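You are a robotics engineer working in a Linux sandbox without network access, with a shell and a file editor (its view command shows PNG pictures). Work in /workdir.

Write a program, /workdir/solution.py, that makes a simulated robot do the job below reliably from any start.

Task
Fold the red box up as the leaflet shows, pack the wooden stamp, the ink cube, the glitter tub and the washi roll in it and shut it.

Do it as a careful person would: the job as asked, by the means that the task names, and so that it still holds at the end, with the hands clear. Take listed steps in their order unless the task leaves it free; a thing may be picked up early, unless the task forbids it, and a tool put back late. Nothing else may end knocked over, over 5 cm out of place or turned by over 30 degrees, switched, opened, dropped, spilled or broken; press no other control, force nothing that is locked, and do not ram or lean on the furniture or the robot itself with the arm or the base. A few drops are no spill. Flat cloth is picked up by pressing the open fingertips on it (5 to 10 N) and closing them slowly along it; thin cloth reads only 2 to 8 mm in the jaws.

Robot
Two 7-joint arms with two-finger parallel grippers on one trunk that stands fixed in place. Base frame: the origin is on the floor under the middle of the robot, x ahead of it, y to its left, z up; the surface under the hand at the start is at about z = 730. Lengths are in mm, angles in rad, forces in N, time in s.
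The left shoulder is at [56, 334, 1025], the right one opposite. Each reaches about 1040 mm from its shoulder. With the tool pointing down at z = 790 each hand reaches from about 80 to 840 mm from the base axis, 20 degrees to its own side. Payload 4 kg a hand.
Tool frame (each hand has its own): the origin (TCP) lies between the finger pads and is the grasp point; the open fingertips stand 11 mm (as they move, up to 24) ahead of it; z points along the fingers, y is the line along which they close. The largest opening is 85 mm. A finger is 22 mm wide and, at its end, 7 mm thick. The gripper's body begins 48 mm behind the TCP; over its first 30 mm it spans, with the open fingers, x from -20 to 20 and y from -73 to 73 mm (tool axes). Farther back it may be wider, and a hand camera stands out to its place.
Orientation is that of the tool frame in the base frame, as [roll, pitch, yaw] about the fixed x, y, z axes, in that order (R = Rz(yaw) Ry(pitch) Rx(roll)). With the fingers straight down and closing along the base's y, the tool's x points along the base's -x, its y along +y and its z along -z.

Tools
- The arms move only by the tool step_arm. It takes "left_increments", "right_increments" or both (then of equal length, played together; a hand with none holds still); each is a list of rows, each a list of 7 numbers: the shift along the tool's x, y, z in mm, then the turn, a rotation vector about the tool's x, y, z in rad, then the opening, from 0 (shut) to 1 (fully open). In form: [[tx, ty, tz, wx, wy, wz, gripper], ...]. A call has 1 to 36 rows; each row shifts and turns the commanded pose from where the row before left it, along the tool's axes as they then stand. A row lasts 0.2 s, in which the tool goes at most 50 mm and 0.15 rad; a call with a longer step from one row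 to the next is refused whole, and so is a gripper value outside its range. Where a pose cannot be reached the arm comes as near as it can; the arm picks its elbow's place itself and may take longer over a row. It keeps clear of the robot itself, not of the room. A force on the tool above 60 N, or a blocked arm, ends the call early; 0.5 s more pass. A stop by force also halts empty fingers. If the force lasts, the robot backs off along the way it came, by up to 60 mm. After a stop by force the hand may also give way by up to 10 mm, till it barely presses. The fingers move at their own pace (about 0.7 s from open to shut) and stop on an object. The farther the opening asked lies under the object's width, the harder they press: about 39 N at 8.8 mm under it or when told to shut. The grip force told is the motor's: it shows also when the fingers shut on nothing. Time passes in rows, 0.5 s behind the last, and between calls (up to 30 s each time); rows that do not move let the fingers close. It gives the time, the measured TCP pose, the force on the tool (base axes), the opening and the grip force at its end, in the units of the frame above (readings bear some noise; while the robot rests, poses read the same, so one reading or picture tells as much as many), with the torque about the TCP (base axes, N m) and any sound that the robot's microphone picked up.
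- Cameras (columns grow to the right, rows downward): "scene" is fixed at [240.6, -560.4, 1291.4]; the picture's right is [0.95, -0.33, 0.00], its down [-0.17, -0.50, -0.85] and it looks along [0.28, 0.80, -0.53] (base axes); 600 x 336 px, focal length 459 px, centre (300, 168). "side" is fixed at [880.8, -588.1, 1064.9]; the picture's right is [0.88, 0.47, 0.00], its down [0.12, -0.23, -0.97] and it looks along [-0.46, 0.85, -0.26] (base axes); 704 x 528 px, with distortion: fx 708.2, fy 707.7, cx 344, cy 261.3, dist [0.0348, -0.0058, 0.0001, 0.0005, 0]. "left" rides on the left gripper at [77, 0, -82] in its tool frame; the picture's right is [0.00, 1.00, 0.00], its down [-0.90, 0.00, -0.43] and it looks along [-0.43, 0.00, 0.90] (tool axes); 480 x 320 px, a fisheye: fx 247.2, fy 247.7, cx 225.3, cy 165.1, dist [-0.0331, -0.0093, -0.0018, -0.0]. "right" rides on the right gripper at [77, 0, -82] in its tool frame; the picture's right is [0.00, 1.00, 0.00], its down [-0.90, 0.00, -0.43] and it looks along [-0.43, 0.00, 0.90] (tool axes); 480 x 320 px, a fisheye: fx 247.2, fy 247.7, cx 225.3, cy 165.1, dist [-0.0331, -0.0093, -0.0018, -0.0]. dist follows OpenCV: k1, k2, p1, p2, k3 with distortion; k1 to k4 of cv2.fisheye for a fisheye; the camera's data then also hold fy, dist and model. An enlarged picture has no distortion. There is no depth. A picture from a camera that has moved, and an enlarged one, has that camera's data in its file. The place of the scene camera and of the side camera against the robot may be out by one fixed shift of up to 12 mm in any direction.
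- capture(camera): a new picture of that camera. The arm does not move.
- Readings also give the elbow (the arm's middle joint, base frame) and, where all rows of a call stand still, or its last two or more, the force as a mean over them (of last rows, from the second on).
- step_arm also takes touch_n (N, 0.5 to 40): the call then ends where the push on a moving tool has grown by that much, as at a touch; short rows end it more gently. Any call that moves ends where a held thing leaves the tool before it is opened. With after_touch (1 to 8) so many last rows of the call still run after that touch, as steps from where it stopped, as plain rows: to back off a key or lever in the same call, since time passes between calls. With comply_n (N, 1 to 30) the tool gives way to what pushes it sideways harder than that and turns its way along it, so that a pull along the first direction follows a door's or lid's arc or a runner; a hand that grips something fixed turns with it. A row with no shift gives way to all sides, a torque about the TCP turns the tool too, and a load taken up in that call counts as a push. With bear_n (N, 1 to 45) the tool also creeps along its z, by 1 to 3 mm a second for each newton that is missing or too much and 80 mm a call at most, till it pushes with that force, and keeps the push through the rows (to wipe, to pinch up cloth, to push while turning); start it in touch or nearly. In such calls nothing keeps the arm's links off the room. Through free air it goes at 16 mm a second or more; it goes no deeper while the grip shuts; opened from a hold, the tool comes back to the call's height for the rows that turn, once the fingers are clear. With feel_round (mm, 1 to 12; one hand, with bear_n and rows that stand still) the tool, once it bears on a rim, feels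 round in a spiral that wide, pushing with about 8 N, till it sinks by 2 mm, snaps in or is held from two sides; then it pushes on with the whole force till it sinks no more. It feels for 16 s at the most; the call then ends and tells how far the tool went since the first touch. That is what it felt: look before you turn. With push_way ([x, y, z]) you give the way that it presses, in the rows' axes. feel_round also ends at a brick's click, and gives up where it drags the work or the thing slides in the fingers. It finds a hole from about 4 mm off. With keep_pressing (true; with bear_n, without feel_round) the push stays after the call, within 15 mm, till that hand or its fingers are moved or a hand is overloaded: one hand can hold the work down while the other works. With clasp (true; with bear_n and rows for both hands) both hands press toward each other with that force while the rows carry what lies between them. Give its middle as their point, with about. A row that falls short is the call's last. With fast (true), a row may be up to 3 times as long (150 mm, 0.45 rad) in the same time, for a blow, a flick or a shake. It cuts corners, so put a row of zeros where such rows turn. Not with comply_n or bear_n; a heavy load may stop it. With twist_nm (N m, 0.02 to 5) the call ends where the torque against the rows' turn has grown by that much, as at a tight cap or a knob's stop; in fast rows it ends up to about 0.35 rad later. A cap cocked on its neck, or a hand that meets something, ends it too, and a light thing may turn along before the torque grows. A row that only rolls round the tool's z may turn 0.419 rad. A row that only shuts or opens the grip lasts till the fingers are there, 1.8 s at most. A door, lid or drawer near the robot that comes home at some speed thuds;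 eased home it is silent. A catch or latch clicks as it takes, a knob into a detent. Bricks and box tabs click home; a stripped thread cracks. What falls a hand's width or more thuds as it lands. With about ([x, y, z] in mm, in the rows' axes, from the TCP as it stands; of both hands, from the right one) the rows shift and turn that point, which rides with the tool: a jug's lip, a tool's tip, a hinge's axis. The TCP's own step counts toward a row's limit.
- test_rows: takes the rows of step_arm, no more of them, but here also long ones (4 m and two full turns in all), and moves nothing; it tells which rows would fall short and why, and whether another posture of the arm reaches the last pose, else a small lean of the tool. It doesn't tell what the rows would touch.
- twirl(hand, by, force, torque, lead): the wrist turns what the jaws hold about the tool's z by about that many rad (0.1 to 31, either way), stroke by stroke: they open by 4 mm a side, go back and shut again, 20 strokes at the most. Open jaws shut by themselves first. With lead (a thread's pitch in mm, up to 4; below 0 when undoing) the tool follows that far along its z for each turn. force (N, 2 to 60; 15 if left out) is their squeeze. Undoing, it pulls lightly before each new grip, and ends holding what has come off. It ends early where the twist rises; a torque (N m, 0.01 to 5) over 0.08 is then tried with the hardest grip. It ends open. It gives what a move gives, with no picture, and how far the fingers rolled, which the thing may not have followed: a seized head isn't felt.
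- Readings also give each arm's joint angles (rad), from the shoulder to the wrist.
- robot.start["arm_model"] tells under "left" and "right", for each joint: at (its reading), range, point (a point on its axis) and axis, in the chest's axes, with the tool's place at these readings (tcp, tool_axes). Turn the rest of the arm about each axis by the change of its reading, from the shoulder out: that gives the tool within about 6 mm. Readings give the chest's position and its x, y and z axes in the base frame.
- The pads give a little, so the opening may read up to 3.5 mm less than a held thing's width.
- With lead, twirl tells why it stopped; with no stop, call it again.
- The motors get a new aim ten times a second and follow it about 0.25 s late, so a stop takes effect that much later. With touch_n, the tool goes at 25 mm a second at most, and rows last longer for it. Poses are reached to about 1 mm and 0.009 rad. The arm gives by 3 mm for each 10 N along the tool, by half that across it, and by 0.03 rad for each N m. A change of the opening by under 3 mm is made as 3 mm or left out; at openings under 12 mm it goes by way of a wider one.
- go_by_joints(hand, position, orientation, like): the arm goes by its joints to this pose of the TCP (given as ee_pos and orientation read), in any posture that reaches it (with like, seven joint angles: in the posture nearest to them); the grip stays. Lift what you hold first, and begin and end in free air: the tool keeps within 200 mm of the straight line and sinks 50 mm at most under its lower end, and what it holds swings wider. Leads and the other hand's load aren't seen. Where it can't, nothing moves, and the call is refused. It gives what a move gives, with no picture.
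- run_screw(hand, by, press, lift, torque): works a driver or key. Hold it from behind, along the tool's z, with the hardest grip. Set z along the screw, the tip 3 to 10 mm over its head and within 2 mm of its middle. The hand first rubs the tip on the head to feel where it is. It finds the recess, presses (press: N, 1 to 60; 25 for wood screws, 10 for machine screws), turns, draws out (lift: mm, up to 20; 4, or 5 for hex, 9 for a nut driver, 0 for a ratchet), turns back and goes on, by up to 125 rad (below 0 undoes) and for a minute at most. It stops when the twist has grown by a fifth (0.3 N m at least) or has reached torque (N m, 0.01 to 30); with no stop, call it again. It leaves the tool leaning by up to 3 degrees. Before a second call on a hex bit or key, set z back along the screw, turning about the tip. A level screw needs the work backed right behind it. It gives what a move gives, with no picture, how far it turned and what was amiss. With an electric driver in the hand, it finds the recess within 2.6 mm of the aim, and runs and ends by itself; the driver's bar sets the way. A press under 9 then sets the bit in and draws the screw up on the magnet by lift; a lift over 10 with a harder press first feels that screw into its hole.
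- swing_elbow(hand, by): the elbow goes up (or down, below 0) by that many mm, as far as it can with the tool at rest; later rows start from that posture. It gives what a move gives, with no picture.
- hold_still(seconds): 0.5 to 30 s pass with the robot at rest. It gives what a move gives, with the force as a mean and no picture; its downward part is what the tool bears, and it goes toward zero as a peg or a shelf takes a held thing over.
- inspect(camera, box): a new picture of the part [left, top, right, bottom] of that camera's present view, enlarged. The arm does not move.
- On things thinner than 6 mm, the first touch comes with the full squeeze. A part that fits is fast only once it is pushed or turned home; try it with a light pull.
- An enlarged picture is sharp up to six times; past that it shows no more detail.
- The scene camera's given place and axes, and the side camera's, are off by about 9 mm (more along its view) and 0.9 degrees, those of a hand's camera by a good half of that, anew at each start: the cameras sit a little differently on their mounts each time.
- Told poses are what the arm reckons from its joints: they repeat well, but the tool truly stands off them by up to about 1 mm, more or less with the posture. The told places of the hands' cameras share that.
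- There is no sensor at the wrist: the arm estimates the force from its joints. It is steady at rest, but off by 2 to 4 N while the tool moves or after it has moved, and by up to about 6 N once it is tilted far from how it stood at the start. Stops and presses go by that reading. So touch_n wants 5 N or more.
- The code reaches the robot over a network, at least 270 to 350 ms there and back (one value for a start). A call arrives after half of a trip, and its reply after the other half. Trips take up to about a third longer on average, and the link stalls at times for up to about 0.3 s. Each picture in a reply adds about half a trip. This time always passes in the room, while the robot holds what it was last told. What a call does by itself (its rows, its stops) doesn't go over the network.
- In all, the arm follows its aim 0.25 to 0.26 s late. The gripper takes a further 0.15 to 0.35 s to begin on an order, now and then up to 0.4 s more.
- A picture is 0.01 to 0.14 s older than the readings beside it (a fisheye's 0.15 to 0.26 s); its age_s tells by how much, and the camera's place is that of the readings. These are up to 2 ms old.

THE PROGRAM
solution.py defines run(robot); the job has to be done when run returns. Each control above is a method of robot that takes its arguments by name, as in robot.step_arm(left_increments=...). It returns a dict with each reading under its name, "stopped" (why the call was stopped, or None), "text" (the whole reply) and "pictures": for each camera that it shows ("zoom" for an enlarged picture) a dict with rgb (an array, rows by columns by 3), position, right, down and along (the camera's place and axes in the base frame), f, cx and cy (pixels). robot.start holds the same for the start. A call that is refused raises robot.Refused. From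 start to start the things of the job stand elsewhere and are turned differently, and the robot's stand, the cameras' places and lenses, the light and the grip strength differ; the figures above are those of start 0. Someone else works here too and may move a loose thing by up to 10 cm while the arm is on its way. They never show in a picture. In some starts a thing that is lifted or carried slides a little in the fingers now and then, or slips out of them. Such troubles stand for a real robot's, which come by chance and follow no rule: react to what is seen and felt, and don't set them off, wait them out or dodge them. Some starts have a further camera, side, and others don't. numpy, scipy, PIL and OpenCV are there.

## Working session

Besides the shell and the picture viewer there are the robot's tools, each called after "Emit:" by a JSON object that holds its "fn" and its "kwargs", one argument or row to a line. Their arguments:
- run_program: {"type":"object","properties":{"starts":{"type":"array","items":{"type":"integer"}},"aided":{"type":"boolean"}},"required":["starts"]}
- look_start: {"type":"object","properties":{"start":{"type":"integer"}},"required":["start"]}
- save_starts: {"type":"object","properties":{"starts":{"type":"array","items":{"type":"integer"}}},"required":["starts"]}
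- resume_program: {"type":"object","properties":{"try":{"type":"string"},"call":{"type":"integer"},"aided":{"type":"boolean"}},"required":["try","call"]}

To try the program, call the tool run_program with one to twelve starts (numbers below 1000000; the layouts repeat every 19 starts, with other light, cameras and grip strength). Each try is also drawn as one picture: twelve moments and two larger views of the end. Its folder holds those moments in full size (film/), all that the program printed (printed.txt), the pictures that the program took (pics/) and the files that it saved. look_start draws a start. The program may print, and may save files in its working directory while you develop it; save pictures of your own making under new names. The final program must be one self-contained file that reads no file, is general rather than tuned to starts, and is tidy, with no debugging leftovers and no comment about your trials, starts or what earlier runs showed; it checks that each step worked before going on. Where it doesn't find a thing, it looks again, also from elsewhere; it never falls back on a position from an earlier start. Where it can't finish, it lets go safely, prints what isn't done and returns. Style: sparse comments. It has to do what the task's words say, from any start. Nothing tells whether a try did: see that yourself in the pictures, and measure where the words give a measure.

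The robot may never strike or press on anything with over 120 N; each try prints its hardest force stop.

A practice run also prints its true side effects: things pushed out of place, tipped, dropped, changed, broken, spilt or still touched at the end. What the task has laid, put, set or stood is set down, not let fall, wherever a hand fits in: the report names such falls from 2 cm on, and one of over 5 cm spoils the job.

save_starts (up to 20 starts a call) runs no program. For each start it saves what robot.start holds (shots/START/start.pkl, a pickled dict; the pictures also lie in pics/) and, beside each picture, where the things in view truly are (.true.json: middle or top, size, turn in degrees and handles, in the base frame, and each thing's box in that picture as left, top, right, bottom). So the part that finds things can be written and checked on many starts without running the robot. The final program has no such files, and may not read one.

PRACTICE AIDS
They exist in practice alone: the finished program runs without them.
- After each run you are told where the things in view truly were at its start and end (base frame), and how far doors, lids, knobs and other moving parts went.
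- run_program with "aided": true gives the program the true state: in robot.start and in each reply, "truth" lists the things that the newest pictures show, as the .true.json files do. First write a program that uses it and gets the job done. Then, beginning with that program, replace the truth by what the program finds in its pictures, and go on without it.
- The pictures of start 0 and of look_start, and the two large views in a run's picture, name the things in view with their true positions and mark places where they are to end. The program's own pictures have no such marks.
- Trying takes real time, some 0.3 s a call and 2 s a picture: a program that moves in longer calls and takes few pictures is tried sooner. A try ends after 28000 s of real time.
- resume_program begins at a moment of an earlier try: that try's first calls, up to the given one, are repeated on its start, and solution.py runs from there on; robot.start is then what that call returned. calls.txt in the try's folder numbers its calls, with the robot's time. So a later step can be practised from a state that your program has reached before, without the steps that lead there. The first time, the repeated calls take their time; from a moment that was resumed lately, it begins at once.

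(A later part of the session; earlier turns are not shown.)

```bash
cd /workdir && ls && wc -l src/* solution.py && cat mk.sh
```

```text
arm.py
cam.py
dry.py
ev.py
exp
lib.py
logs.py
mk.sh
mkstate.py
mock.py
mont.py
old
pics
post.py
pp.sh
runs
shots
show.py
solution.py
src
start0
v
   247 src/a_rig.py
   399 src/b_eyes.py
    29 src/b_stub.py
   743 src/c_job.py
    69 src/d_dev.py
  1458 solution.py
  2945 total
#!/bin/sh
# mk.sh [experiment file] ; mk.sh final
if [ "$1" = final ]; then cat src/a_rig.py src/b_eyes.py src/c_job.py | grep -v '#DEV' > solution.py
else cat src/a_rig.py src/b_eyes.py src/c_job.py src/d_dev.py $1 > solution.py; fi
python -c "import ast;ast.parse(open('solution.py').read())"
```

```bash
cd /workdir && cat src/a_rig.py
```

```text
"""Folds the red mailer box, packs the four things in it and shuts it."""
import itertools
import re

import cv2
import numpy as np
from scipy.spatial.transform import Rotation as Rot

TABLE = 730.0
CARD = 2.6
UP = np.array([0.0, 0.0, 1.0])
HANDS = ('left', 'right')
SIDE = {'left': 1, 'right': -1}


class Trouble(Exception):
    pass


def vec(*v):
    return np.array(v, float).ravel()


def sin(a):
    return np.sin(np.radians(a))


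def cos(a):
    return np.cos(np.radians(a))


def unit(v):
    return vec(v) / np.linalg.norm(v)


def wrap(a, period=360):
    return (a + period / 2) % period - period / 2


def aim(z, x):
    z = unit(z)
    y = unit(np.cross(z, x))
    return Rot.from_matrix(np.c_[np.cross(y, z), y, z])


class Frame:
    """A place on the table. For the box: origin mid-floor, y toward the lid."""

    def __init__(self, x, y, yaw):
        self.x, self.y, self.yaw = x, y, yaw
        self.origin = vec(x, y, TABLE)
        self.axes = Rot.from_euler('z', yaw, degrees=True).as_matrix()

    def at(self, *v):
        return self.origin + self.way(*v)

    def way(self, *v):
        return self.axes @ vec(*v)

    def local(self, p):
        return (p - self.origin) @ self.axes

    def tool(self, camera, x=0, y=0):
        """Fingers down and leaning by x, y degrees; the camera on the side given."""
        return aim(self.way(-sin(x) / cos(x), -sin(y) / cos(y), -1), self.way(*camera, 0))


# ---------------------------------------------------------------- arms

def tip_ahead(opening):
    return np.sqrt(57.15 ** 2 - (opening / 2 - 6.3) ** 2) - 33.35


def tcp_of(tip, turn, opening):
    return tip - turn.apply([0, 0, tip_ahead(opening)])


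def tip_drop(turn):
    """How far the lowest corner of the shut fingers lies under their middle."""
    m = turn.as_matrix()
    return 11 * abs(m[2, 0]) + 7.5 * abs(m[2, 1])


def clearance(tip, turn, opening, points, load=11):
    """Room between the points and a hand, with all that it sweeps on its way in."""
    x, y, z = turn.inv().apply(points - tip).T
    ahead = np.interp(-z, [44, 46, 78, 80], [load, 20, 20, 40])
    aside = np.interp(-z, [0, 44, 46, 75], [*(opening / 2 + vec(8, 13, 33)), 75])
    camera = np.max([abs(x - 50) - 52, abs(y) - 18, z + 98], axis=0)
    return np.minimum(np.maximum(abs(x) - ahead, abs(y) - aside), camera).min()


def stretch(hand, p):
    return np.hypot(p[0] - 56, p[1] - SIDE[hand] * 334)


def inward(hand, p):
    return np.degrees(np.arctan2(334 - SIDE[hand] * p[1], p[0] - 56))


def heading(hand, p, twist):
    """Bearing of the camera, turned inward by twist from facing its own shoulder."""
    return 180 + SIDE[hand] * (twist - inward(hand, p))


def twist_of(hand, p, bearing):
    return (SIDE[hand] * (bearing - 180) + inward(hand, p)) % 360


def upright(bearing, lean=0):
    """Fingers down, the camera toward the bearing, the hand leaning that way."""
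    way = vec(cos(bearing), sin(bearing), 0)
    return aim(-UP * cos(lean) - way * sin(lean), way)


class Rig:
    """Moves the hands through poses: (middle of the fingertips, rotation, opening)."""

    def __init__(self, robot):
        self.robot, self.reply = robot, robot.start
        self.goal = {h: self.pose(h, np.clip(self.width(h), 0, 85)) for h in HANDS}
        self.laden = False
        self.clicks = 0

    def pose(self, hand, opening):
        turn = Rot.from_euler('xyz', self.reply[hand + '_orientation'])
        return vec(self.reply[hand + '_ee_pos']) + turn.apply([0, 0, tip_ahead(opening)]), turn, opening

    def tip(self, hand):
        return self.pose(hand, self.goal[hand][2])[0]

    def give(self, hand):
        return self.tip(hand) - self.goal[hand][0]

    def width(self, hand):
        return self.reply[hand + '_grip_width']

    def holds(self, hand):
        return self.width(hand) > self.goal[hand][2] + 1.5

    def call(self, name, **args):
        self.reply = getattr(self.robot, name)(**args)
        self.clicks += sum(line.count('click') for line in self.reply['text'].splitlines() if 'heard' in line)
        return self.reply['stopped']

    @staticmethod
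    def subdivide(pose, path, step):
        poses = []
        for end in path:
            spin = (pose[1].inv() * end[1]).as_rotvec()
            n = int(max(np.linalg.norm(tcp_of(*end) - tcp_of(*pose)) / step, np.linalg.norm(spin) / 0.13)) + 1
            poses += [(pose[0] + (end[0] - pose[0]) * t, pose[1] * Rot.from_rotvec(spin * t),
                       pose[2] + (end[2] - pose[2]) * t) for t in np.arange(1, n + 1) / n]
            pose = end
        return poses

    @staticmethod
    def row(a, b):
        back = a[1].inv()
        return [*map(float, back.apply(tcp_of(*b) - tcp_of(*a))), *map(float, (back * b[1]).as_rotvec()),
                float(np.clip(b[2] / 85, 0, 1))]

    def move(self, paths, step=40, **guard):
        """Returns False where a guarded move touched something or the load was lost."""
        todo = {h: self.subdivide(self.goal[h], path, step) for h, path in paths.items()}
        while any(todo.values()):
            n, rows = min(36, max(map(len, todo.values()))), {}
            for h, poses in todo.items():
                run = [self.goal[h]] + poses[:n]
                run += run[-1:] * (n + 1 - len(run))
                rows[h + '_increments'] = [self.row(a, b) for a, b in zip(run, run[1:])]
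                self.goal[h] = run[-1]
            why = self.call('step_arm', **rows, **guard)
            short = 'out of reach' in self.reply['text']
            if not why and not short:
                todo = {h: poses[n:] for h, poses in todo.items()}
                continue
            found = re.search(r'row (\d+)', why or '') or re.search(r'in row (\d+)', self.reply['text'])
            done = int(found[1]) - 1 if found else n - 1
            rest = {h: todo.get(h, [])[done:] or [self.goal[h]] for h in HANDS}
            for h in HANDS if why else paths:
                self.goal[h] = self.pose(h, rest[h][0][2])
            lost = 'left the tool' in (why or '')
            if lost and not self.laden:
                # Letting go of card that was only pressed on is told as a loss, too.
                todo = {h: self.subdivide(self.goal[h], rest[h][:1], 10) + rest[h][1:] for h in HANDS}
            elif lost or (why and guard):
                return False
            else:
                raise Trouble(why or 'a pose was out of reach')
        return True

    def go(self, hand, tip, turn=None, opening=None, **how):
        _, old_turn, old_opening = self.goal[hand]
        pose = tip, old_turn if turn is None else turn, old_opening if opening is None else opening
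        return self.move({hand: [pose]}, **how)

    def by(self, hand, shift, **how):
        return self.go(hand, self.goal[hand][0] + shift, **how)

    def grip(self, hand, opening):
        tip, turn, old = self.goal[hand]
        return self.go(hand, tip + turn.apply([0, 0, tip_ahead(opening) - tip_ahead(old)]), opening=opening)

    def wait(self, seconds):
        self.call('hold_still', seconds=seconds)

    def swing(self, hand, tip, turn, posture):
        opening = self.goal[hand][2]
        why = self.call('go_by_joints', hand=hand, position=[*map(float, tcp_of(tip, turn, opening))],
                        orientation=[*map(float, turn.as_euler('xyz'))], like=[*map(float, posture)])
        self.goal[hand] = self.pose(hand, opening) if why else (tip, turn, opening)
        if why:
            raise Trouble(why)

    def station(self, hand, tip, twist):
        """Fingers down, elbow up, in the arm's own upright plane."""
        posture = [np.radians(inward(hand, tip)), 0.5, 0, 1.6, 0, 1.05, 3.1 - np.radians(twist)]
        self.swing(hand, tip, upright(heading(hand, tip, twist)), posture)

    def carry(self, hand, stops, twists, lean):
        """Through the stops, the wrist turning between the twists without crossing its limit."""
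        opening, tips = self.goal[hand][2], [self.goal[hand][0], *stops]
        ends = np.r_[0, np.cumsum(np.linalg.norm(np.diff(tips, axis=0), axis=1) + 1)]
        path = []
        for s in np.union1d(ends[1:], np.linspace(0, ends[-1], 5)[1:-1]):
            tip = vec([np.interp(s, ends, c) for c in np.transpose(tips)])
            twist = np.interp(s, [0, ends[-2] or ends[-1]], twists)
            path.append((tip, upright(heading(hand, tip, twist), lean), opening))
        return self.move({hand: path}, step=25)

    def rise(self, hand, height):
        if self.goal[hand][0][2] < TABLE + height - 1:
            self.go(hand, vec(*self.goal[hand][0][:2], TABLE + height))

    def press(self, hand, spot, turn, depth):
        floor = spot + UP * (CARD + tip_drop(turn))
        self.go(hand, floor + UP * 6, turn, 0)
        self.go(hand, floor - UP * depth, step=7)

    def ease(self, hand, rise=0):
        tip, (_, turn, opening) = self.tip(hand), self.goal[hand]
        self.move({hand: [(tip + UP * 4, turn, opening), (tip + UP * 15, turn, opening)]}, step=10)
        if rise:
            self.by(hand, UP * rise)
```

```bash
cd /workdir && cat src/b_eyes.py
```

```text
# ---------------------------------------------------------------- the box as a model

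# Parent and corners of each panel in the flat blank, counter-clockwise from its hinge.
OUTLINES = {
    'floor': (None, [(81.5, 71.5), (-81.5, 71.5), (-81.5, -71.5), (81.5, -71.5)]),
    'front wall': ('floor', [(83, -71.5), (-83, -71.5), (-83, -119.5), (83, -119.5)]),
    'wall top': ('front wall', [(79, -119.5), (-79, -119.5), (-79, -126.5), (79, -126.5)]),
    'inner wall': ('wall top', [(78.7, -126.5), (-78.7, -126.5), (-75.7, -171.8), (75.7, -171.8)]),
    'tab': ('inner wall', [(61, -171.8), (28, -171.8), (28, -174.5), (61, -174.5)]),
    'back wall': ('floor', [(-81, 71.5), (81, 71.5), (81, 119.5), (-81, 119.5)]),
    'lid': ('back wall', [(-77.5, 119.5), (77.5, 119.5), (77.5, 253.5), (-77.5, 253.5)]),
    'flap': ('lid', [(-72, 253.5), (72, 253.5), (61, 292), (-61, 292)]),
    'side': ('floor', [(81.5, 68), (81.5, -68), (129.7, -68), (129.7, 68)]),
    'front ear': ('side', [(127.8, -68), (85, -68), (85, -127.5), (117, -127.5), (127.8, -107)]),
    'back ear': ('side', [(85, 68), (127.8, 68), (127.8, 105), (117, 124), (85, 124)]),
    'wing': ('lid', [(77.5, 246), (77.5, 123.5), (100, 139), (117.2, 168), (117.2, 230.7)]),
}
PAIRED = ('tab', 'side', 'front ear', 'back ear', 'wing')
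TRAY = ('side', 'front ear', 'front wall', 'wall top', 'inner wall')


class Slab:
    """A convex plate in its own xy plane."""

    def __init__(self, corners, thickness):
        self.corners = np.c_[corners, np.zeros(len(corners))]
        self.sides = np.roll(self.corners, -1, 0) - self.corners
        outward = np.cross(self.sides, UP) / np.linalg.norm(self.sides, axis=1)[:, None]
        self.normals = np.r_[[UP, -UP], outward]
        self.limits = np.r_[[thickness / 2] * 2, (outward * self.corners).sum(1)]

    def hit(self, place, eye, rays):
        """Where the rays enter it (inf if they miss), and whether through a face."""
        normals = self.normals @ place[0].T
        slope = rays @ normals.T + 1e-12
        t = (self.limits - normals @ (eye - place[1])) / slope
        entries = np.where(slope < 0, t, -np.inf)
        entry = entries.max(1)
        inside = (entry > 0) & (entry < np.where(slope > 0, t, np.inf).min(1))
        return np.where(inside, entry, np.inf), entries.argmax(1) < 2


PANELS = {(name, s): Slab(corners if s >= 0 else np.roll(corners[::-1], 2, 0) * [-1, 1], CARD)
          for name, (_, corners) in OUTLINES.items() for s in ((1, -1) if name in PAIRED else (0,))}


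def parent_of(key):
    name = OUTLINES[key[0]][0]
    return name, key[1] * (name in PAIRED)


def panel_places(box, folds):
    """Rotation and shift of every panel, from the flat blank to the room."""
    places = {(None, 0): (box.axes, box.at(0, 0, CARD / 2))}
    for key, slab in PANELS.items():
        turn, shift = places[parent_of(key)]
        fold = cv2.Rodrigues(unit(slab.sides[0]) * np.radians(folds[key]))[0]
        places[key] = turn @ fold, shift + turn @ (slab.corners[0] - fold @ slab.corners[0])
    return [places[key] for key in PANELS]


def placed(places, index, local):
    turns, shifts = (np.array(part)[OWNER[index]] for part in zip(*places))
    return np.einsum('nij,nj->ni', turns, local) + shifts


def rim_points():
    """Points on the panels' edges: panel, point, direction, and whether the edge is cut there."""
    found = [(k, corner + t * side, unit(side))
             for k, slab in enumerate(PANELS.values()) for corner, side in zip(slab.corners, slab.sides)
             for n in [int(np.linalg.norm(side) / 5)] for t in (np.arange(n) + 1) / (n + 1)]
    owner, points, ways = map(np.array, zip(*found))
    cut = np.ones(len(points), bool)
    for slab in PANELS.values():
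        start, line = slab.corners[0], slab.sides[0]
        t = np.clip((points - start) @ line / (line @ line), 0, 1)
        cut &= np.linalg.norm(points - start - t[:, None] * line, axis=1) > 1
    return owner, points, ways, cut


OWNER, RIM, RIM_WAY, CUT = rim_points()


# ---------------------------------------------------------------- pictures

def hand_slabs(tcp, turn, opening):
    """Generous outlines of a hand, which hides what lies behind it."""
    k, tip = opening / 2, tip_ahead(opening) + 3
    place = turn.as_matrix()[:, [1, 2, 0]], tcp
    finger = np.array([(k - 4, tip), (k - 4, -50), (k + 26, -50), (k + 17, tip)])
    link = np.array([(k, tip - 38), (0, -80), (78, -80), (k + 42, tip - 42)])
    parts = [(p, 30) for p in (finger, link)] + [(p[::-1] * [-1, 1], 30) for p in (finger, link)]
    parts += [([(-55, -55), (-55, -330), (55, -330), (55, -55)], 90)]
    return [(Slab(*part), place) for part in parts]


class View:
    """A hand camera's picture; the mount is the camera's shift and turn from its told place."""

    def __init__(self, picture, hand, reply):
        self.hand, self.lens = hand, picture
        self.rgb = np.float32(picture['rgb'])
        self.axes = np.c_[picture['right'], picture['down'], picture['along']]
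        self.red = self.rgb[..., 0] - 1.25 * self.rgb[..., 1]
        self.blinds = []
        for h in HANDS:
            self.blinds += hand_slabs(vec(reply[h + '_ee_pos']), Rot.from_euler('xyz', reply[h + '_orientation']),
                                      np.clip(reply[h + '_grip_width'], 0, 85))[:4 if h == hand else 5]

    def eye(self, mount):
        return self.lens['position'] + self.axes @ mount[:3]

    def project(self, points, mount):
        lens = self.lens
        p = (points - self.eye(mount)) @ self.axes @ cv2.Rodrigues(np.radians(mount[3:]))[0]
        r = np.hypot(p[..., 0], p[..., 1]) + 1e-9
        angle = np.minimum(np.arctan2(r, p[..., 2]), 1.4)
        scale = angle * np.polyval([*lens['dist'][::-1], 1], angle ** 2) / r
        return p[..., :2] * scale[..., None] * [lens['f'], lens['fy']] + [lens['cx'], lens['cy']]

    def shows(self, pixels, margin=5):
        return (((pixels > margin) & (pixels < vec(self.rgb.shape[1::-1]) - margin)).all(-1)
                & (np.linalg.norm(pixels - [self.lens['cx'], self.lens['cy']], axis=-1) < self.lens['f'] - margin))

    def hidden(self, points, mount):
        eye = self.eye(mount)
        return np.any([slab.hit(place, eye, points - eye)[0] < 1 for slab, place in self.blinds], axis=0)

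    @staticmethod
    def sample(image, pixels):
        return cv2.remap(image, np.float32(pixels - 0.5), None, cv2.INTER_LINEAR, borderMode=cv2.BORDER_REPLICATE)

    def level(self, image, mount, xs, ys, height):
        """The image as seen on a level grid, and where it is seen at all."""
        points = np.stack(np.broadcast_arrays(xs[:, None], ys, TABLE + height), -1)
        pixels = self.project(points, mount)
        seen = self.shows(pixels, 2)
        seen[seen] = ~self.hidden(points[seen], mount)
        return self.sample(image, pixels), seen

    def rim_in_sight(self, box, folds, mount):
        """The rim points at which a red face should end in this picture, on the side facing the camera."""
        eye, places = self.eye(mount), panel_places(box, folds)
        facing = np.sign([(eye - shift) @ turn[:, 2] for turn, shift in places])
        local = RIM + UP * CARD / 2 * facing[OWNER, None]
        points = placed(places, ..., local)
        ways, rays = placed(places, ..., local + RIM_WAY) - points, points - eye
        out = np.cross(ways, rays) * -np.sign(local[:, 2:])
        out *= (np.linalg.norm(rays, axis=1) / np.linalg.norm(out, axis=1) / self.lens['f'])[:, None]

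        def first_hit(offset):
            t, face = zip(*[slab.hit(place, eye, rays + out * offset) for slab, place in zip(PANELS.values(), places)])
            nearest = np.argmin(t, 0)
            return np.where(np.isinf(np.min(t, 0)), -1, nearest), np.choose(nearest, face)
        (inner, on_face), (outer, past_face) = first_hit(-3), first_hit(2)
        clear = (outer < 0) & (first_hit(4)[0] < 0)
        pixels = self.project(points, mount)
        along = self.project(points + ways, mount) - pixels
        across = along[:, ::-1] * [1, -1] / np.linalg.norm(along, axis=1)[:, None]
        across *= np.sign(((self.project(points + out, mount) - pixels) * across).sum(1))[:, None]
        good = ((inner == OWNER) & on_face & (clear | CUT & (outer == OWNER) & ~past_face)
                & self.shows(pixels) & ~self.hidden(points, mount))
        return np.flatnonzero(good), local[good], pixels[good], across[good]

    def edges(self, pixels, across, reach):
        """How far along each normal the red ends, and whether it does within reach."""
        steps = np.arange(-reach - 3, reach + 3.1, 0.5)
        line = pixels[:, None] + steps[:, None] * across[:, None]
        beside = (across[:, ::-1] * [1, -1])[:, None]
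        red, light = (np.mean([self.sample(image, line + k * beside) for k in (-1.5, 0, 1.5)], axis=0)
                      for image in (self.red, self.rgb[..., 0]))
        share = red / (light + 8)
        before, after = slice(None, -8), slice(8, None)
        fall = red[:, 2:-6] - red[:, 6:-2]
        drop = fall / (red[:, before] + 10).clip(10)
        peak = (fall[:, 1:-1] >= fall[:, :-2]) & (fall[:, 1:-1] > fall[:, 2:])
        fits = ((share[:, before] > 0.33) & (share[:, after] < 0.65 * share[:, before]) & (drop > 0.25))[:, 1:-1]
        middle = steps[5:-5]
        best = np.where(peak & fits, abs(middle), np.inf).argmin(1)
        rows = np.arange(len(pixels))
        a, b, c = (fall[rows, best + k] for k in range(3))
        return middle[best] + 0.25 * (a - c) / np.minimum(a - 2 * b + c, -1e-6), (peak & fits)[rows, best]


class Fit:
    """The box's place, its folds and the cameras' mounts, fitted to the red edges in some views."""

    def __init__(self, views, box, folds, mounts, loose, calibrating=False):
        self.views = views
        prior = np.r_[box.x, box.y, box.yaw, [folds[key] for key in PANELS], mounts['left'], mounts['right']]
        sigma = np.r_[vec(10, 10, 3) * (10 if calibrating else 1), [loose.get(key, 0) for key in PANELS],
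                      np.tile([5, 5, 5, 0.5, 0.5, 0.5], 2) * calibrating]
        state, free = prior.copy(), np.flatnonzero(sigma)
        for reach in (14, 10, 6, 4, 3, 3) if calibrating else (14, 8, 4, 3):
            self.match(state, reach)
            for _ in range(3):
                miss = self.misses(state)
                slopes = np.array([self.misses(state + 0.05 * np.eye(len(state))[i]) - miss for i in free]) / 0.05
                weighted = slopes / (1 + (miss / (reach / 5)) ** 2) ** 2 / 2
                state[free] -= np.linalg.solve(weighted @ slopes.T + np.diag(sigma[free] ** -2.0),
                                               weighted @ miss + (state - prior)[free] / sigma[free] ** 2)
        self.box, self.folds, self.mounts = self.unpack(state)
        miss = abs(self.misses(state))
        self.found = np.sum(miss < 1.5)
        self.support = self.found / (self.sought + 10)
        self.merit = np.clip(2 - miss / 1.5, 0, 1).sum() - 0.25 * self.sought

    @staticmethod
    def unpack(state):
        return Frame(*state[:3]), dict(zip(PANELS, state[3:])), dict(zip(HANDS, state[-12:].reshape(2, 6)))

    def match(self, state, reach):
        box, folds, mounts = self.unpack(state)
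        self.matches, self.sought = [], 0
        for view in self.views:
            index, local, pixels, across = view.rim_in_sight(box, folds, mounts[view.hand])
            shift, ok = view.edges(pixels, across, reach) if len(index) else (np.zeros(0), np.zeros(0, bool))
            self.matches.append((index[ok], local[ok], (pixels + shift[:, None] * across)[ok], across[ok]))
            self.sought += len(index)

    def misses(self, state):
        box, folds, mounts = self.unpack(state)
        places = panel_places(box, folds)
        return np.concatenate([
            ((view.project(placed(places, index, local), mounts[view.hand]) - target) * across).sum(1)
            for view, (index, local, target, across) in zip(self.views, self.matches)])


def box_guesses(views, mounts, folds):
    """The places where the box's footprint covers the most red."""
    xs, ys = np.arange(0.0, 900, 5), np.arange(-700.0, 700, 5)
    evidence = np.zeros((len(xs), len(ys)), np.float32)
    for view in views:
        share, seen = view.level(view.red / (view.rgb[..., 0] + 8), mounts[view.hand], xs, ys, CARD)
        evidence += seen * np.sign(share - 0.3)
    best = []
    for yaw in range(0, 360, 4):
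        footprint = np.zeros((121, 121), np.float32)
        for slab, (turn, shift) in zip(PANELS.values(), panel_places(Frame(0, 0, yaw), folds)):
            cv2.fillConvexPoly(footprint, np.int32(((slab.corners @ turn.T + shift)[:, 1::-1] / 5 + 60) * 16), 1, shift=4)
        score = cv2.filter2D(evidence.clip(-1, 1), -1, footprint, borderType=cv2.BORDER_CONSTANT)
        i, j = np.unravel_index(score.argmax(), score.shape)
        best.append((score[i, j], xs[i], ys[j], yaw))
    peaks = [b for k, b in enumerate(best) if b == max(best[(k + d) % len(best)] for d in range(-3, 4))]
    return [Frame(*peak[1:]) for peak in sorted(peaks)[-3:]]


# ---------------------------------------------------------------- the four things

KINDS = {'wooden stamp': (36, 46, 21), 'ink cube': (34, 34, 19), 'glitter tub': (40, 40, 22), 'washi roll': (42, 42, 20)}
STAMP, INK, TUB, WASHI = KINDS
ROUND = (TUB, WASHI)


def ramp(x, low, high):
    return np.clip((x - low) / (high - low), 0, 1)


def outline(name, place):
    angles = np.arange(0, 360, 15)
    ring = np.c_[cos(angles), sin(angles), 0 * angles]
    if name not in ROUND:
        ring /= abs(ring).max(1, keepdims=True)
    return place.origin + ring * KINDS[name] / 2 @ place.axes.T


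def hues(rgb):
    """Log ratios of red and of blue to green, log brightness, and whether the red is clipped."""
    rgb = cv2.GaussianBlur(rgb, (0, 0), 0.7)
    log = np.log(rgb + 6)
    return np.dstack([log[..., 0] - log[..., 1], log[..., 2] - log[..., 1], log.mean(-1), ramp(rgb[..., 0], 243, 251)])


def likeness(hue):
    """How much each pixel looks like each thing, like bare table or card, and like that thing's mark.

    The hues are relative to the table's. The marks are dark print; for the stamp, a top lost in glare.
    """
    u, v, light, clipped = np.moveaxis(hue, -1, 0)
    yellow = ramp(-v - 0.8 * u, 0.13, 0.25)
    u = u + clipped * np.maximum(0, np.minimum(-0.9 * v, 0.14) - u)
    pale, card = ramp(v + 0.5 * u, 0.09, 0.16), ramp(u, 0.4, 0.55)
    dark = ramp(cv2.dilate(light, np.ones((13, 13))) - light, 0.2, 0.5)
    wood = ramp(u - 0.5 * v, 0.07, 0.14) * (1 - pale) * (1 - card) * ramp(v + 0.8 * u, -0.3, -0.15)
    maps = {STAMP: (wood, clipped * (1 - wood)),
            INK: (pale * (1 - card) * ramp(light - cv2.GaussianBlur(light, (0, 0), 25), -0.7, -0.4), dark),
            TUB: (yellow * ramp(u, -0.3, -0.15), dark * (1 - yellow)),
            WASHI: (ramp(-u, 0.2, 0.4), dark)}
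    ground = np.maximum(np.maximum(card, clipped), ramp(np.hypot(u, v), 0.2, 0.12))
    return {name: np.float32(np.dstack([own, ground, mark])) for name, (own, mark) in maps.items()}


def stencil(name, yaw, eye):
    """Masks, in mm cells about the middle of the thing's top, of its colour, its surroundings and its marks."""
    def solid(scale, depth=0):
        top = outline(name, Frame(0, 0, yaw))[:, :2] * scale
        points = np.r_[top, top + (eye[:2] - top) * depth / (eye[2] + depth)]
        hull = cv2.convexHull(np.int32((points[:, ::-1] + 50) * 16))
        return cv2.fillConvexPoly(np.zeros((101, 101), np.float32), hull, 1, shift=4)
    whole = solid(1, 12 if name == INK else KINDS[name][2])
    around = (cv2.blur(whole, (21, 21)) > 1e-4) & (cv2.blur(whole, (7, 7)) < 1e-4)
    if name == TUB:
        lid = solid(1, 9) - solid(0.7)
        return whole - lid, around, lid
    if name == WASHI:
        return whole - solid(0.65), around, 0 * whole
    return whole, around, solid(0.35 if name == INK else 1)


def sight(view, mount, look, name, spot):
    """Fits the thing's outline near the spot; returns how well it fits, and its place."""
    reach, height = 18 if name == INK else 32, KINDS[name][2]
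    steps = np.arange(-50.0 - reach, 51 + reach)
    patch, seen = view.level(look, mount, spot[0] + steps, spot[1] + steps, height)
    own, ground, marked = np.moveaxis(patch * seen[..., None], -1, 0).copy()
    eye, fits = view.eye(mount) - vec(*spot, TABLE + height), []
    for yaw in [0] if name in ROUND else range(0, 180 if name == STAMP else 90, 3):
        mask, _, marks = stencil(name, yaw, eye)
        scores = (cv2.matchTemplate(own - np.float32(0.45 * seen), mask, cv2.TM_CCORR)
                  + 0.5 * cv2.matchTemplate(marked, marks, cv2.TM_CCORR))
        fits.append((scores.max(), yaw, np.unravel_index(scores.argmax(), scores.shape)))
    _, yaw, (i, j) = max(fits)
    mask, around, marks = stencil(name, yaw, eye)
    own, ground, marked, seen = (layer[i:i + 101, j:j + 101] for layer in (own, ground, marked, seen))
    around &= seen
    if around.sum() < 300:
        return 0, None
    score = own[mask > 0].mean()
    if name == STAMP:
        score += (marked * marks).sum() / mask.sum() * own[mask > marks].sum() / ((mask > marks).sum() + 60)
    elif marks.any():
        score *= 0.6 + 0.6 * marked[marks > 0].mean()
    score *= (1 - own[around].mean()) * (0.5 + 0.5 * ground[around].mean())
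    return score, Frame(spot[0] + i - reach, spot[1] + j - reach, yaw)


class Eyes:
    def __init__(self, rig):
        self.rig = rig
        self.mounts = {h: np.zeros(6) for h in HANDS}
        self.table_hue = {h: vec(0.16, -0.28, 0, 0) for h in HANDS}

    def snap(self, hand):
        return View(self.rig.robot.capture(camera=hand)['pictures'][hand], hand, self.rig.reply)

    def box(self, views, place, shapes, loose, calibrating=False):
        """The best fit of any of the shapes, near the place or else anywhere; None if there is no good one."""
        def best(starts):
            fits = [Fit(views, *start, self.mounts, loose, calibrating) for start in starts]
            return max(fits, key=lambda f: f.merit + 3 * (f is fits[0]))
        starts = [(place, folds) for folds in shapes if place]
        fit = best(starts) if starts else None
        if not fit or fit.support < 0.72:
            fit = best(starts + [(guess, folds) for folds in shapes for guess in box_guesses(views, self.mounts, folds)])
        if fit.support < 0.55 or fit.found < 60:
            return None
        self.mounts = fit.mounts
        return fit

    def looks(self, view):
        hue = hues(view.rgb)
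        table, seen = view.level(hue, self.mounts[view.hand], np.arange(330.0, 690, 8), np.arange(-480.0, 400, 8), 0)
        table = table[seen & (table[..., 0] < 0.5) & (table[..., 1] < -0.1) & (table[..., 3] == 0)]
        if len(table) > 300:
            self.table_hue[view.hand][:2] = np.median(table[:, :2], axis=0)
        return likeness(np.float32(hue - self.table_hue[view.hand]))

    def sightings(self, view, names):
        """Yields name, score, place and how steeply it is seen, for whatever looks like one of the things."""
        xs, ys = np.arange(270.0, 800, 3), np.arange(-620.0, 540, 3)
        mount, looks = self.mounts[view.hand], self.looks(view)
        eye = view.eye(mount)
        flat, seen = view.level(np.dstack([look[..., 0] for look in looks.values()]), mount, xs, ys, 15)
        flat *= (seen & (np.hypot(xs[:, None] - eye[0], ys - eye[1]) < 1.3 * (eye[2] - TABLE)))[..., None]
        blobs = cv2.GaussianBlur(flat, (0, 0), 3.5) - cv2.GaussianBlur(flat, (0, 0), 10)
        for name in names:
            blob = blobs[..., list(KINDS).index(name)].copy()
            for _ in range(3):
                i, j = np.unravel_index(blob.argmax(), blob.shape)
                if blob[i, j] < 0.15:
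                    break
                cv2.circle(blob, (int(j), int(i)), 12, 0, -1)
                score, place = sight(view, mount, looks[name], name, (xs[i], ys[j]))
                if score:
                    # Near the robot the table may have ended, and a wooden floor looks like the stamp.
                    yield name, score * ramp(place.x, 200, 370), place, unit(eye - place.origin)[2]

    def things(self, views, expected, names, doubt, within):
        """The best sighting of each thing; a poorer one will do where the thing is expected."""
        rated = {}
        for view in views:
            for name, score, place, steepness in self.sightings(view, names):
                off = np.linalg.norm(place.origin - expected[name].origin) if name in expected else within
                score += 0.18 * (off < 20)
                if off <= within and score > doubt and score * steepness > rated.get(name, [0])[0]:
                    rated[name] = score * steepness, place
        return {name: place for name, (_, place) in rated.items()}
```

```bash
cd /workdir && sed -n 1,400p src/c_job.py
```

```text
# ---------------------------------------------------------------- the job

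FRONT, BACK = HANDS
AWAY, TOWARD, ACROSS = (-1, 0), (1, 0), (0, -1)
POSTURES = {
    'far': [0.03, 0.67, -0.75, 1.5, 0.47, 1.17, -0.85],
    'near': [0.06, 0.49, -0.7, 1.75, 0.36, 1.03, 2.25],
    'fork': [0.05, 0.7, 0.3, 1.98, -1.13, 1.12, 1.06],
    'lid': [0.6, 0.6, 0.7, 1.75, -0.7, 1.0, 0.2],
    'middle': [0.4, 0.65, 0.1, 1.7, -0.3, 0.9, 0.1],
    'brace': [0.3, 0.7, 0.0, 1.7, -0.3, 0.9, -1.6],
}
CAMERA = {FRONT: AWAY, BACK: TOWARD}
FINGER_ROOM = [(155, 0), (-155, 0), (140, 215), (-140, 215), (-45, -220), (-45, -270), (0, 330)]
FOOTPRINT = [(-3, 130, 124), (-140, 83, 35), (195, 115, 48), (200, 76, 91)]
SLOTS = [(33, 32, 90), (-33, 32, 90), (33, -27, 90), (-33, -27, 90)]
SLOTS += sorted(itertools.product(range(-55, 56, 5), range(-40, 48, 5), (90, 0)), key=lambda s: -np.hypot(*s[:2]))
# Twist of the wrists, shift to the left, height, and the least score at which a thing counts as seen.
LOOKOUTS = [(30, 0, 260, 0.58), (200, 0, 260, 0.58), (30, -150, 210, 0.52), (200, -150, 210, 0.5),
            (110, 60, 210, 0.45), (290, -80, 210, 0.42)]
FLOOR, FRONT_WALL, WALL_TOP, INNER_WALL, BACK_WALL, LID, FLAP = (key for key in PANELS if key[1] == 0)


def drag_path(start, goal, direct):
    """Poses of the blank, turned about its middle on the way, or at a pivot nearer to the robot."""
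    a, b = start.at(0, 55, 0), goal.at(0, 55, 0)
    turn = wrap(goal.yaw - start.yaw)
    pivot = b - vec(min(60, abs(turn)), 0, 0)
    keys = [(a, 0), (b, 1)] if direct else [(a, 0), (pivot, 0), (pivot, 1), (b, 1)]
    path = [start]
    for (p, s), (q, t) in zip(keys, keys[1:]):
        n = int(np.linalg.norm(q - p) / 20 + abs(turn * (t - s)) / 6) + 1
        for k in np.arange(1, n + 1) / n:
            yaw = start.yaw + turn * (s + (t - s) * k)
            path.append(Frame(*(p + (q - p) * k - Frame(0, 0, yaw).way(0, 55, 0))[:2], yaw))
    return path


def drag_leg(path, hand, y, side, nearest):
    """Places and bearings of a hand that presses on the blank, as far along the path as it can go."""
    leg, first = [], path[0].at(0, y, 0)
    for before, frame in zip(path[:1] + path, path):
        turned, p = frame.yaw - path[0].yaw, frame.at(0, y, 0)
        # Friction turns the blank only about a point far from the fingers, and they slip as it does.
        if abs(turned) > 45 or np.linalg.norm(p - before.at(0, y, 0)) < 2.6 * abs(frame.yaw - before.yaw):
            break
        p, bearing = first + 1.06 * (p - first), path[0].yaw + side + 1.3 * turned
        camera = p + 100 * vec(cos(bearing), sin(bearing), 0)
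        if (not 310 < stretch(hand, p) < 685 or p[0] < nearest or camera[0] > 705 or camera[1] > 430
                or not 12 < twist_of(hand, p, bearing) < 330):
            break
        leg.append((p, bearing))
    return leg


def drag_plan(start, goal, nearest):
    """The whole path, and the hand and leg that go farthest along it."""
    for direct in (True, False) if abs(wrap(goal.yaw - start.yaw)) < 60 else (False,):
        path, plans = drag_path(start, goal, direct), []
        for hand, y, side in itertools.product(HANDS, (272, -147, 0), (90, -90, 70, 110, -70, -110)):
            leg = drag_leg(path, hand, y, side, nearest)
            plans.append((len(leg) - 0.5 * (y == 0) - 0.6 * (abs(side) != 90), -stretch(hand, start.at(0, y, 0)), hand, leg))
        hand, leg = max(plans, key=lambda plan: plan[:2])[2:]
        if len(leg) >= min(len(path), 5):
            break
    if len(leg) < 2:
        raise Trouble('the blank lies out of reach')
    return path, hand, leg


def gap_to_blank(frame, points):
    p = frame.local(points)[..., :2]
    return np.min([np.linalg.norm(np.maximum(abs(p - [0, y]) - half, 0), axis=-1) for y, *half in FOOTPRINT], axis=0)


def room(path, points):
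    """Distance of points from all that the blank sweeps and from where the fingers will work."""
    gaps = [gap_to_blank(frame, points) for frame in path] + [gap_to_blank(path[-1], points) - 14]
    gaps += [np.linalg.norm(path[-1].local(points)[..., :2] - spot, axis=-1) - 24 for spot in FINGER_ROOM]
    return np.min(gaps, axis=0)


class Job:
    def __init__(self, robot):
        self.rig = Rig(robot)
        self.eyes = Eyes(self.rig)
        self.box = self.bench = self.nearest = self.found_anew = None
        self.folds, self.locked = dict.fromkeys(PANELS, 0.0), set()
        self.things = {}

    # ------------------------------------------------------------ looking

    def look(self):
        return [self.eyes.snap(h) for h in HANDS]

    def locate(self, *changes):
        """Finds the box again, with whichever of the changes to its folds fits the pictures best."""
        rig, shapes = self.rig, [{**self.folds, **change} for change in changes or [{}]]
        loose = {key: 4 for key, angle in self.folds.items() if abs(angle) > 3 and key not in self.locked}
        loose.update({key: 10 for change in changes for key in change})
        free = {h: [pose] for h, pose in rig.goal.items() if pose[0][2] > TABLE + 55}
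        for lift in (0, 50, 110):
            rig.move({h: [(tip + UP * lift, turn, opening)] for h, [(tip, turn, opening)] in free.items() if lift})
            views = self.look()
            rig.move(free if lift else {})
            fit = self.eyes.box(views, self.box, shapes, loose)
            if fit:
                self.box, self.folds = fit.box, fit.folds
                return views
        raise Trouble('the box was not found again')

    def stays(self, key, angle):
        """Whether a creased panel has stayed near that angle. Creasing a side splays its ears."""
        ears = {(ear, key[1]): -12 for ear in ('front ear', 'back ear') if key[0] == 'side'}
        self.locate(*({key: a, **ears} for a in (angle, angle - 20, 45, 25, 6)))
        return self.folds[key] > angle - 6.5

    def notice(self, views, names=KINDS, doubt=0.62, within=130):
        seen = self.eyes.things(views, self.things, names, doubt, within)
        self.things.update(seen)
        return set(seen)

    def rest(self, hand):
        tip = vec(380, SIDE[hand] * 330, TABLE + 260)
        if np.linalg.norm(self.rig.goal[hand][0] - tip) > 5:
            self.rig.rise(hand, 200)
            self.rig.station(hand, tip, 20)

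    def survey(self, twist, shift, height):
        rig = self.rig
        for h in sorted(HANDS, key=lambda h: SIDE[h] * rig.goal[h][0][1]):
            rig.rise(h, 200)
            rig.station(h, vec(530, 40 + SIDE[h] * 210 + shift, TABLE + height), twist)
        return self.look()

    def search(self, names):
        for *lookout, doubt in LOOKOUTS:
            if names:
                names = set(names) - self.notice(self.survey(*lookout), names, doubt, np.inf)
        if names:
            raise Trouble('not found: the ' + ', the '.join(names))

    def find_all(self):
        views = self.look() + self.survey(*LOOKOUTS[0][:3])
        for *lookout, _ in LOOKOUTS[1:]:
            views += self.survey(*lookout)
            fit = self.eyes.box(views, None, [self.folds], {}, calibrating=True)
            if fit:
                break
        else:
            raise Trouble('the box was not found')
        self.box = fit.box
        self.bench = Frame(np.clip(self.box.x - 5, 460, 500), -45, 180)
        self.nearest = self.box.at(0, 55, 0)[0] - 110
        self.search(set(KINDS) - self.notice(views))

    # ------------------------------------------------------------ loose things

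    def obstacles(self, name):
        """Points on whatever stands up from the table, but for the named thing."""
        rim = placed(panel_places(self.box, self.folds), ..., RIM)
        others = [outline(n, place) + UP * 22 for n, place in self.things.items() if n != name]
        return np.vstack([rim[rim[:, 2] > TABLE + 10], *others])

    def grasp_for(self, name, hand, near=None):
        """Twist, lean and width of the grasp that is in reach and leaves the fingers most room."""
        thing, (a, b, _), points = self.things[name], KINDS[name], self.obstacles(name)
        if name in ROUND:
            choices = [(twist, a) for twist in range(15, 350, 15)]
        else:
            choices = [(twist_of(hand, thing.origin, thing.yaw + 90 * k), (b, a)[k % 2]) for k in range(4)]
        beyond, rated = max(0, stretch(hand, thing.origin) - 690), []
        for twist, width in choices:
            twist = np.clip(twist, 8, 348)
            bearing = heading(hand, thing.origin, twist)
            lean = np.clip(beyond / 6.2 / (cos(twist) + 1e-6), -18, 18) * (abs(cos(twist)) > 0.3)
            gap = clearance(thing.origin + UP * 8, upright(bearing, lean), width + 28, points)
            ahead = thing.x + max(50 * abs(sin(bearing)), 70 * cos(bearing))
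            cost = (0.05 * abs(twist - 45) + abs(lean) + 5 * (beyond - 6.2 * lean * cos(twist))
                    + 3 * max(0, 12 - gap) + 20 * max(0, 3 - gap) + 0.7 * max(0, ahead - max(690, thing.x))
                    + (0 if near is None else 2 * abs(twist - near)))
            rated.append((cost, twist, lean, width))
        return min(rated)[1:]

    def pick(self, name, hand):
        """Returns the wrist's twist and lean with the thing lifted, or None."""
        rig = self.rig
        self.rest(HANDS[hand == 'left'])
        rig.rise(hand, 200)
        twist, lean, width = self.grasp_for(name, hand)
        spot, seen = self.things[name].origin, {self.found_anew}
        start = spot + (vec(56, SIDE[hand] * 334, TABLE) - spot) * max(0, 1 - 600 / stretch(hand, spot))
        rig.station(hand, start + UP * 200, twist)

        def above(height):
            place = self.things[name].origin
            turn = upright(heading(hand, place, twist), lean)
            return place + UP * 8 - turn.apply([0, 0, height]), turn, width + 28
        for height in (90, 40):
            rig.move({hand: [above(height)]})
            seen |= self.notice([self.eyes.snap(hand)], doubt=0.56)
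            if np.linalg.norm(self.things[name].origin - spot) > 25:
                return None
            twist, lean, width = self.grasp_for(name, hand, twist)
        if name not in seen:
            return None
        rig.move({hand: [above(30)]}, step=10)
        if rig.move({hand: [above(0)]}, step=5, touch_n=12):
            for opening in (width - 5, width - 13, 15):
                rig.go(hand, above(0)[0], opening=opening)
                rig.wait(0.5)
                rig.laden = rig.holds(hand)
                if rig.laden:
                    break
        self.note('gripped', name[:3], hand[0], twist, lean, width, rig.width(hand), rig.reply[hand + '_grip_force'])  #DEV
        if rig.laden and rig.by(hand, UP * 35, step=10):
            return twist, lean
        rig.laden = False
        rig.grip(hand, width + 28)
        return None

    def fetch(self, name, hand):
        """As pick; a thing that wasn't there to be taken is looked for."""
        held = self.pick(name, hand)
        self.found_anew = None if held else name
        if not held:
            self.search([name])
        return held

    def set_down(self, name, hand, spot, play):
        """Sets the thing down and sees it stand there; one that slipped out on the way is looked for."""
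        rig = self.rig
        for force in (9, 20):
            if rig.holds(hand) and rig.tip(hand)[2] > spot[2] + 17:
                rig.go(hand, spot + UP * 6, step=5, touch_n=force)
        self.note('down', rig.width(hand), rig.tip(hand) - spot)  #DEV
        rig.laden, arrived = False, rig.holds(hand)
        if arrived:
            rig.go(hand, rig.tip(hand), opening=min(85, rig.width(hand) + play))
            rig.wait(0.5)
            self.things[name] = Frame(*spot[:2], 0)
            rig.by(hand, rig.goal[hand][1].apply([0, 0, -25]), step=8)
            rig.by(hand, rig.goal[hand][1].apply([0, 0, -85]))
        if not (arrived and self.notice([self.eyes.snap(hand)], [name], 0.48)):
            rig.rise(hand, 200)
            rig.grip(hand, 85)
            self.search([name])

    def parking_for(self, name, path):
        thing = self.things[name].origin
        grid = np.stack(np.meshgrid(np.arange(self.bench.x - 70, 661, 15), np.arange(-520, 361, 15), TABLE), -1)
        grid = grid.reshape(-1, 3)
        for other, t in self.things.items():
            if other != name:
                grid = grid[np.linalg.norm(grid - t.origin, axis=1) > 85]
        options = [(np.linalg.norm(p - thing) + 3 * max(0, max(stretch(h, p), stretch(h, thing)) - 670), h, p)
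                   for h in HANDS for p in grid[room(path, grid) > 50] if max(stretch(h, p) + 90, stretch(h, thing)) < 780]
        # With no room on the left, the left hand puts it where the right hand can take it on.
        options += [(1000 + np.linalg.norm(p - self.box.at(0, 190, 0)), 'left', p)
                    for p in grid if max(stretch(h, p) for h in HANDS) < 660 < stretch('right', thing)]
        if not options:
            raise Trouble(f'there is no free place for the {name}')
        return min(options, key=lambda option: option[0])[1:]

    def in_the_way(self, path):
        return [n for n, t in self.things.items() if room(path, t.origin) < np.mean(KINDS[n][:2]) / 2 + 9]

    def clear_way(self):
        for _ in range(14):
            path = drag_plan(self.box, self.bench, self.nearest)[0]
            name = min(self.in_the_way(path), key=lambda n: self.things[n].y, default=None)
            if not name:
                return
            hand, spot = self.parking_for(name, path)
            self.note('park', name, hand, self.things[name].origin, spot)  #DEV
            held = self.fetch(name, hand)
            if held:
                twist, lean = held
                self.rig.carry(hand, [spot + UP * 43], (twist, np.clip(twist, 25, 335)), lean)
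                self.set_down(name, hand, spot, 24)
        raise Trouble('the table could not be cleared')

    def put_in(self, name, hand, twist, lean):
        rig, box, points = self.rig, self.box, self.obstacles(name)
        *slot, bearing = max(SLOTS, key=lambda s: min(1, clearance(
            box.at(*s[:2], 9), upright(box.yaw + s[2]), rig.width(hand) + 10, points, max(KINDS[name]) / 2)))

        def across():
            twists = [twist_of(hand, self.box.at(*slot, 0), self.box.yaw + bearing + a) for a in (0, 180)]
            return min(twists, key=lambda t: abs(t - twist))
        here, stops = box.local(rig.tip(hand)), []
        if here[1] > 80:
            side = 180 if here[0] > 100 else -180
            stops = [box.at(max(side, here[0], key=abs), here[1], 43), box.at(side, 40, 43)]
            here = vec(side, 40)
        stops += [box.at(*np.clip(here[:2], -135, 135), 72), box.at(*slot, 72)]
        if rig.carry(hand, stops, (twist, across()), lean):
            twist = across()
            self.locate()
            rig.carry(hand, [self.box.at(*slot, 72)], (twist, across()), lean)
        self.set_down(name, hand, self.box.at(*slot, CARD), 10)

    def pack(self):
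        for _ in range(12):
            out = [n for n, t in self.things.items() if (abs(self.box.local(t.origin)[:2]) > [72, 62]).any()]
            if not out:
                return
            name = min(out, key=lambda n: self.things[n].y)
            hand = min(HANDS, key=lambda h: stretch(h, self.things[name].origin))
            held = self.fetch(name, hand)
            if held:
                self.put_in(name, hand, *held)
            self.locate()
        raise Trouble('not packed: the ' + ', the '.join(out))

    # ------------------------------------------------------------ laying the blank

    def drag(self):
        rig = self.rig
        path, hand, leg = drag_plan(self.box, self.bench, self.nearest)
        self.rest(HANDS[hand == 'left'])
        rig.rise(hand, 200)
        spot, bearing = leg[0]
        rig.station(hand, spot + UP * 200, twist_of(hand, spot, bearing))
        rig.go(hand, spot + UP * 130, opening=85)
        seen = self.box
        self.notice(self.locate())
        if (np.linalg.norm(self.box.origin - seen.origin) > 8 or abs(wrap(self.box.yaw - seen.yaw)) > 2
                or self.in_the_way(path)):
            return
        end = path[len(leg) - 1]
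        self.note('drag', hand[0], seen.local(spot)[1], wrap(bearing - seen.yaw), vec(end.x, end.y, end.yaw))  #DEV
        leg.append((leg[-1][0] + 4 * unit(leg[-1][0] - leg[-2][0]), leg[-1][1]))
        rig.move({hand: [(spot + UP * z, upright(bearing), 85) for z in (40, 8)]}, step=20)
        rig.go(hand, spot - UP * 7, step=4)
        rig.move({hand: [(p - UP * 7, upright(b), 85) for p, b in leg]}, step=14)
        rig.ease(hand, 185)
        self.box = end
        self.locate()

    def lay_blank(self):
        for tries in range(20):
            slack = 1 + tries / 10
            if (np.linalg.norm(self.box.origin - self.bench.origin) < 12 * slack
                    and abs(wrap(self.box.yaw - 180)) < 2.5 * slack):
                self.bench = self.box
            self.clear_way()
            if self.bench is self.box:
                return
            self.drag()
        raise Trouble('the blank could not be laid straight')

    def calibrate(self):
        """Views of the flat blank from all sides tell how the cameras sit on their mounts."""
        rig, views = self.rig, []
        for twists in ((310, 310), (215, 195), (45, 45)):
            for h in sorted(HANDS, key=lambda h: SIDE[h] * (rig.goal[h][0][1] + 100)):
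                rig.rise(h, 200)
                rig.station(h, self.box.at(0, 55 - SIDE[h] * 145, 200), twists[h == BACK])
            views += self.look()
        rig.swing(FRONT, self.box.at(-60, -100, 180), self.box.tool(AWAY), POSTURES['far'])
        rig.swing(BACK, self.box.at(80, 120, 180), self.box.tool(TOWARD), POSTURES['near'])
        rig.move({FRONT: [(self.box.at(-60, -60, 120), self.box.tool(AWAY), 0)],
                  BACK: [(self.box.at(148, 100, 120), self.box.tool(TOWARD), 0)]})
        fit = self.eyes.box(views + self.look(), self.box, [self.folds], {}, calibrating=True)
        return fit and fit.support > 0.75

    def prepare(self):
        for _ in range(3):
            self.lay_blank()
            laid, calibrated = self.box, self.calibrate()
            self.notice(self.locate())
            if calibrated and np.linalg.norm(self.box.origin - laid.origin) < 20 and not self.in_the_way([self.box]):
                return
        raise Trouble('the blank does not lie still')

    # ------------------------------------------------------------ folding

    def edgewise(self, turn, out):
        return abs(turn.apply([1, 0, 0]) @ self.box.way(*out, 0)) > 0.7

    def pry(self, hand, edge, out, turn, length, angle, follow=False):
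        """Lifts a flat panel by its cut edge; returns the hinge as felt.

        One corner of the fingers raises the edge by friction, then the other corner rolls in under it.
        To follow the edge, the fingers lean over it and keep pushing it toward its hinge.
        """
        rig = self.rig
        half, wide = (11, 7.5) if self.edgewise(turn, out) else (7.5, 11)
        for squeeze in (8, 10, 7, 12):
            rim, way = self.box.at(*edge, 0), self.box.way(*out, 0)
            along = self.box.way(0, SIDE[hand], 0) if out[0] else self.box.way(-1, 0, 0)

            def pose(point, a=0):
                under = np.interp(a, [3, 11], [0, 2.4])
                fade = np.radians(ramp(a - 25 * follow, 65, 40))
                roll = fade * np.degrees(np.arcsin(under / wide))
                yaw = fade * np.interp(a, [11, 15], [7, -4])
                lean = fade * (-38 * ramp(a, 20, 60) if follow else 10 * ramp(a, 15, 27))
                tilt = (Rot.from_rotvec(np.cross(way, along) * yaw) * Rot.from_rotvec(np.cross(UP, way) * lean)
```

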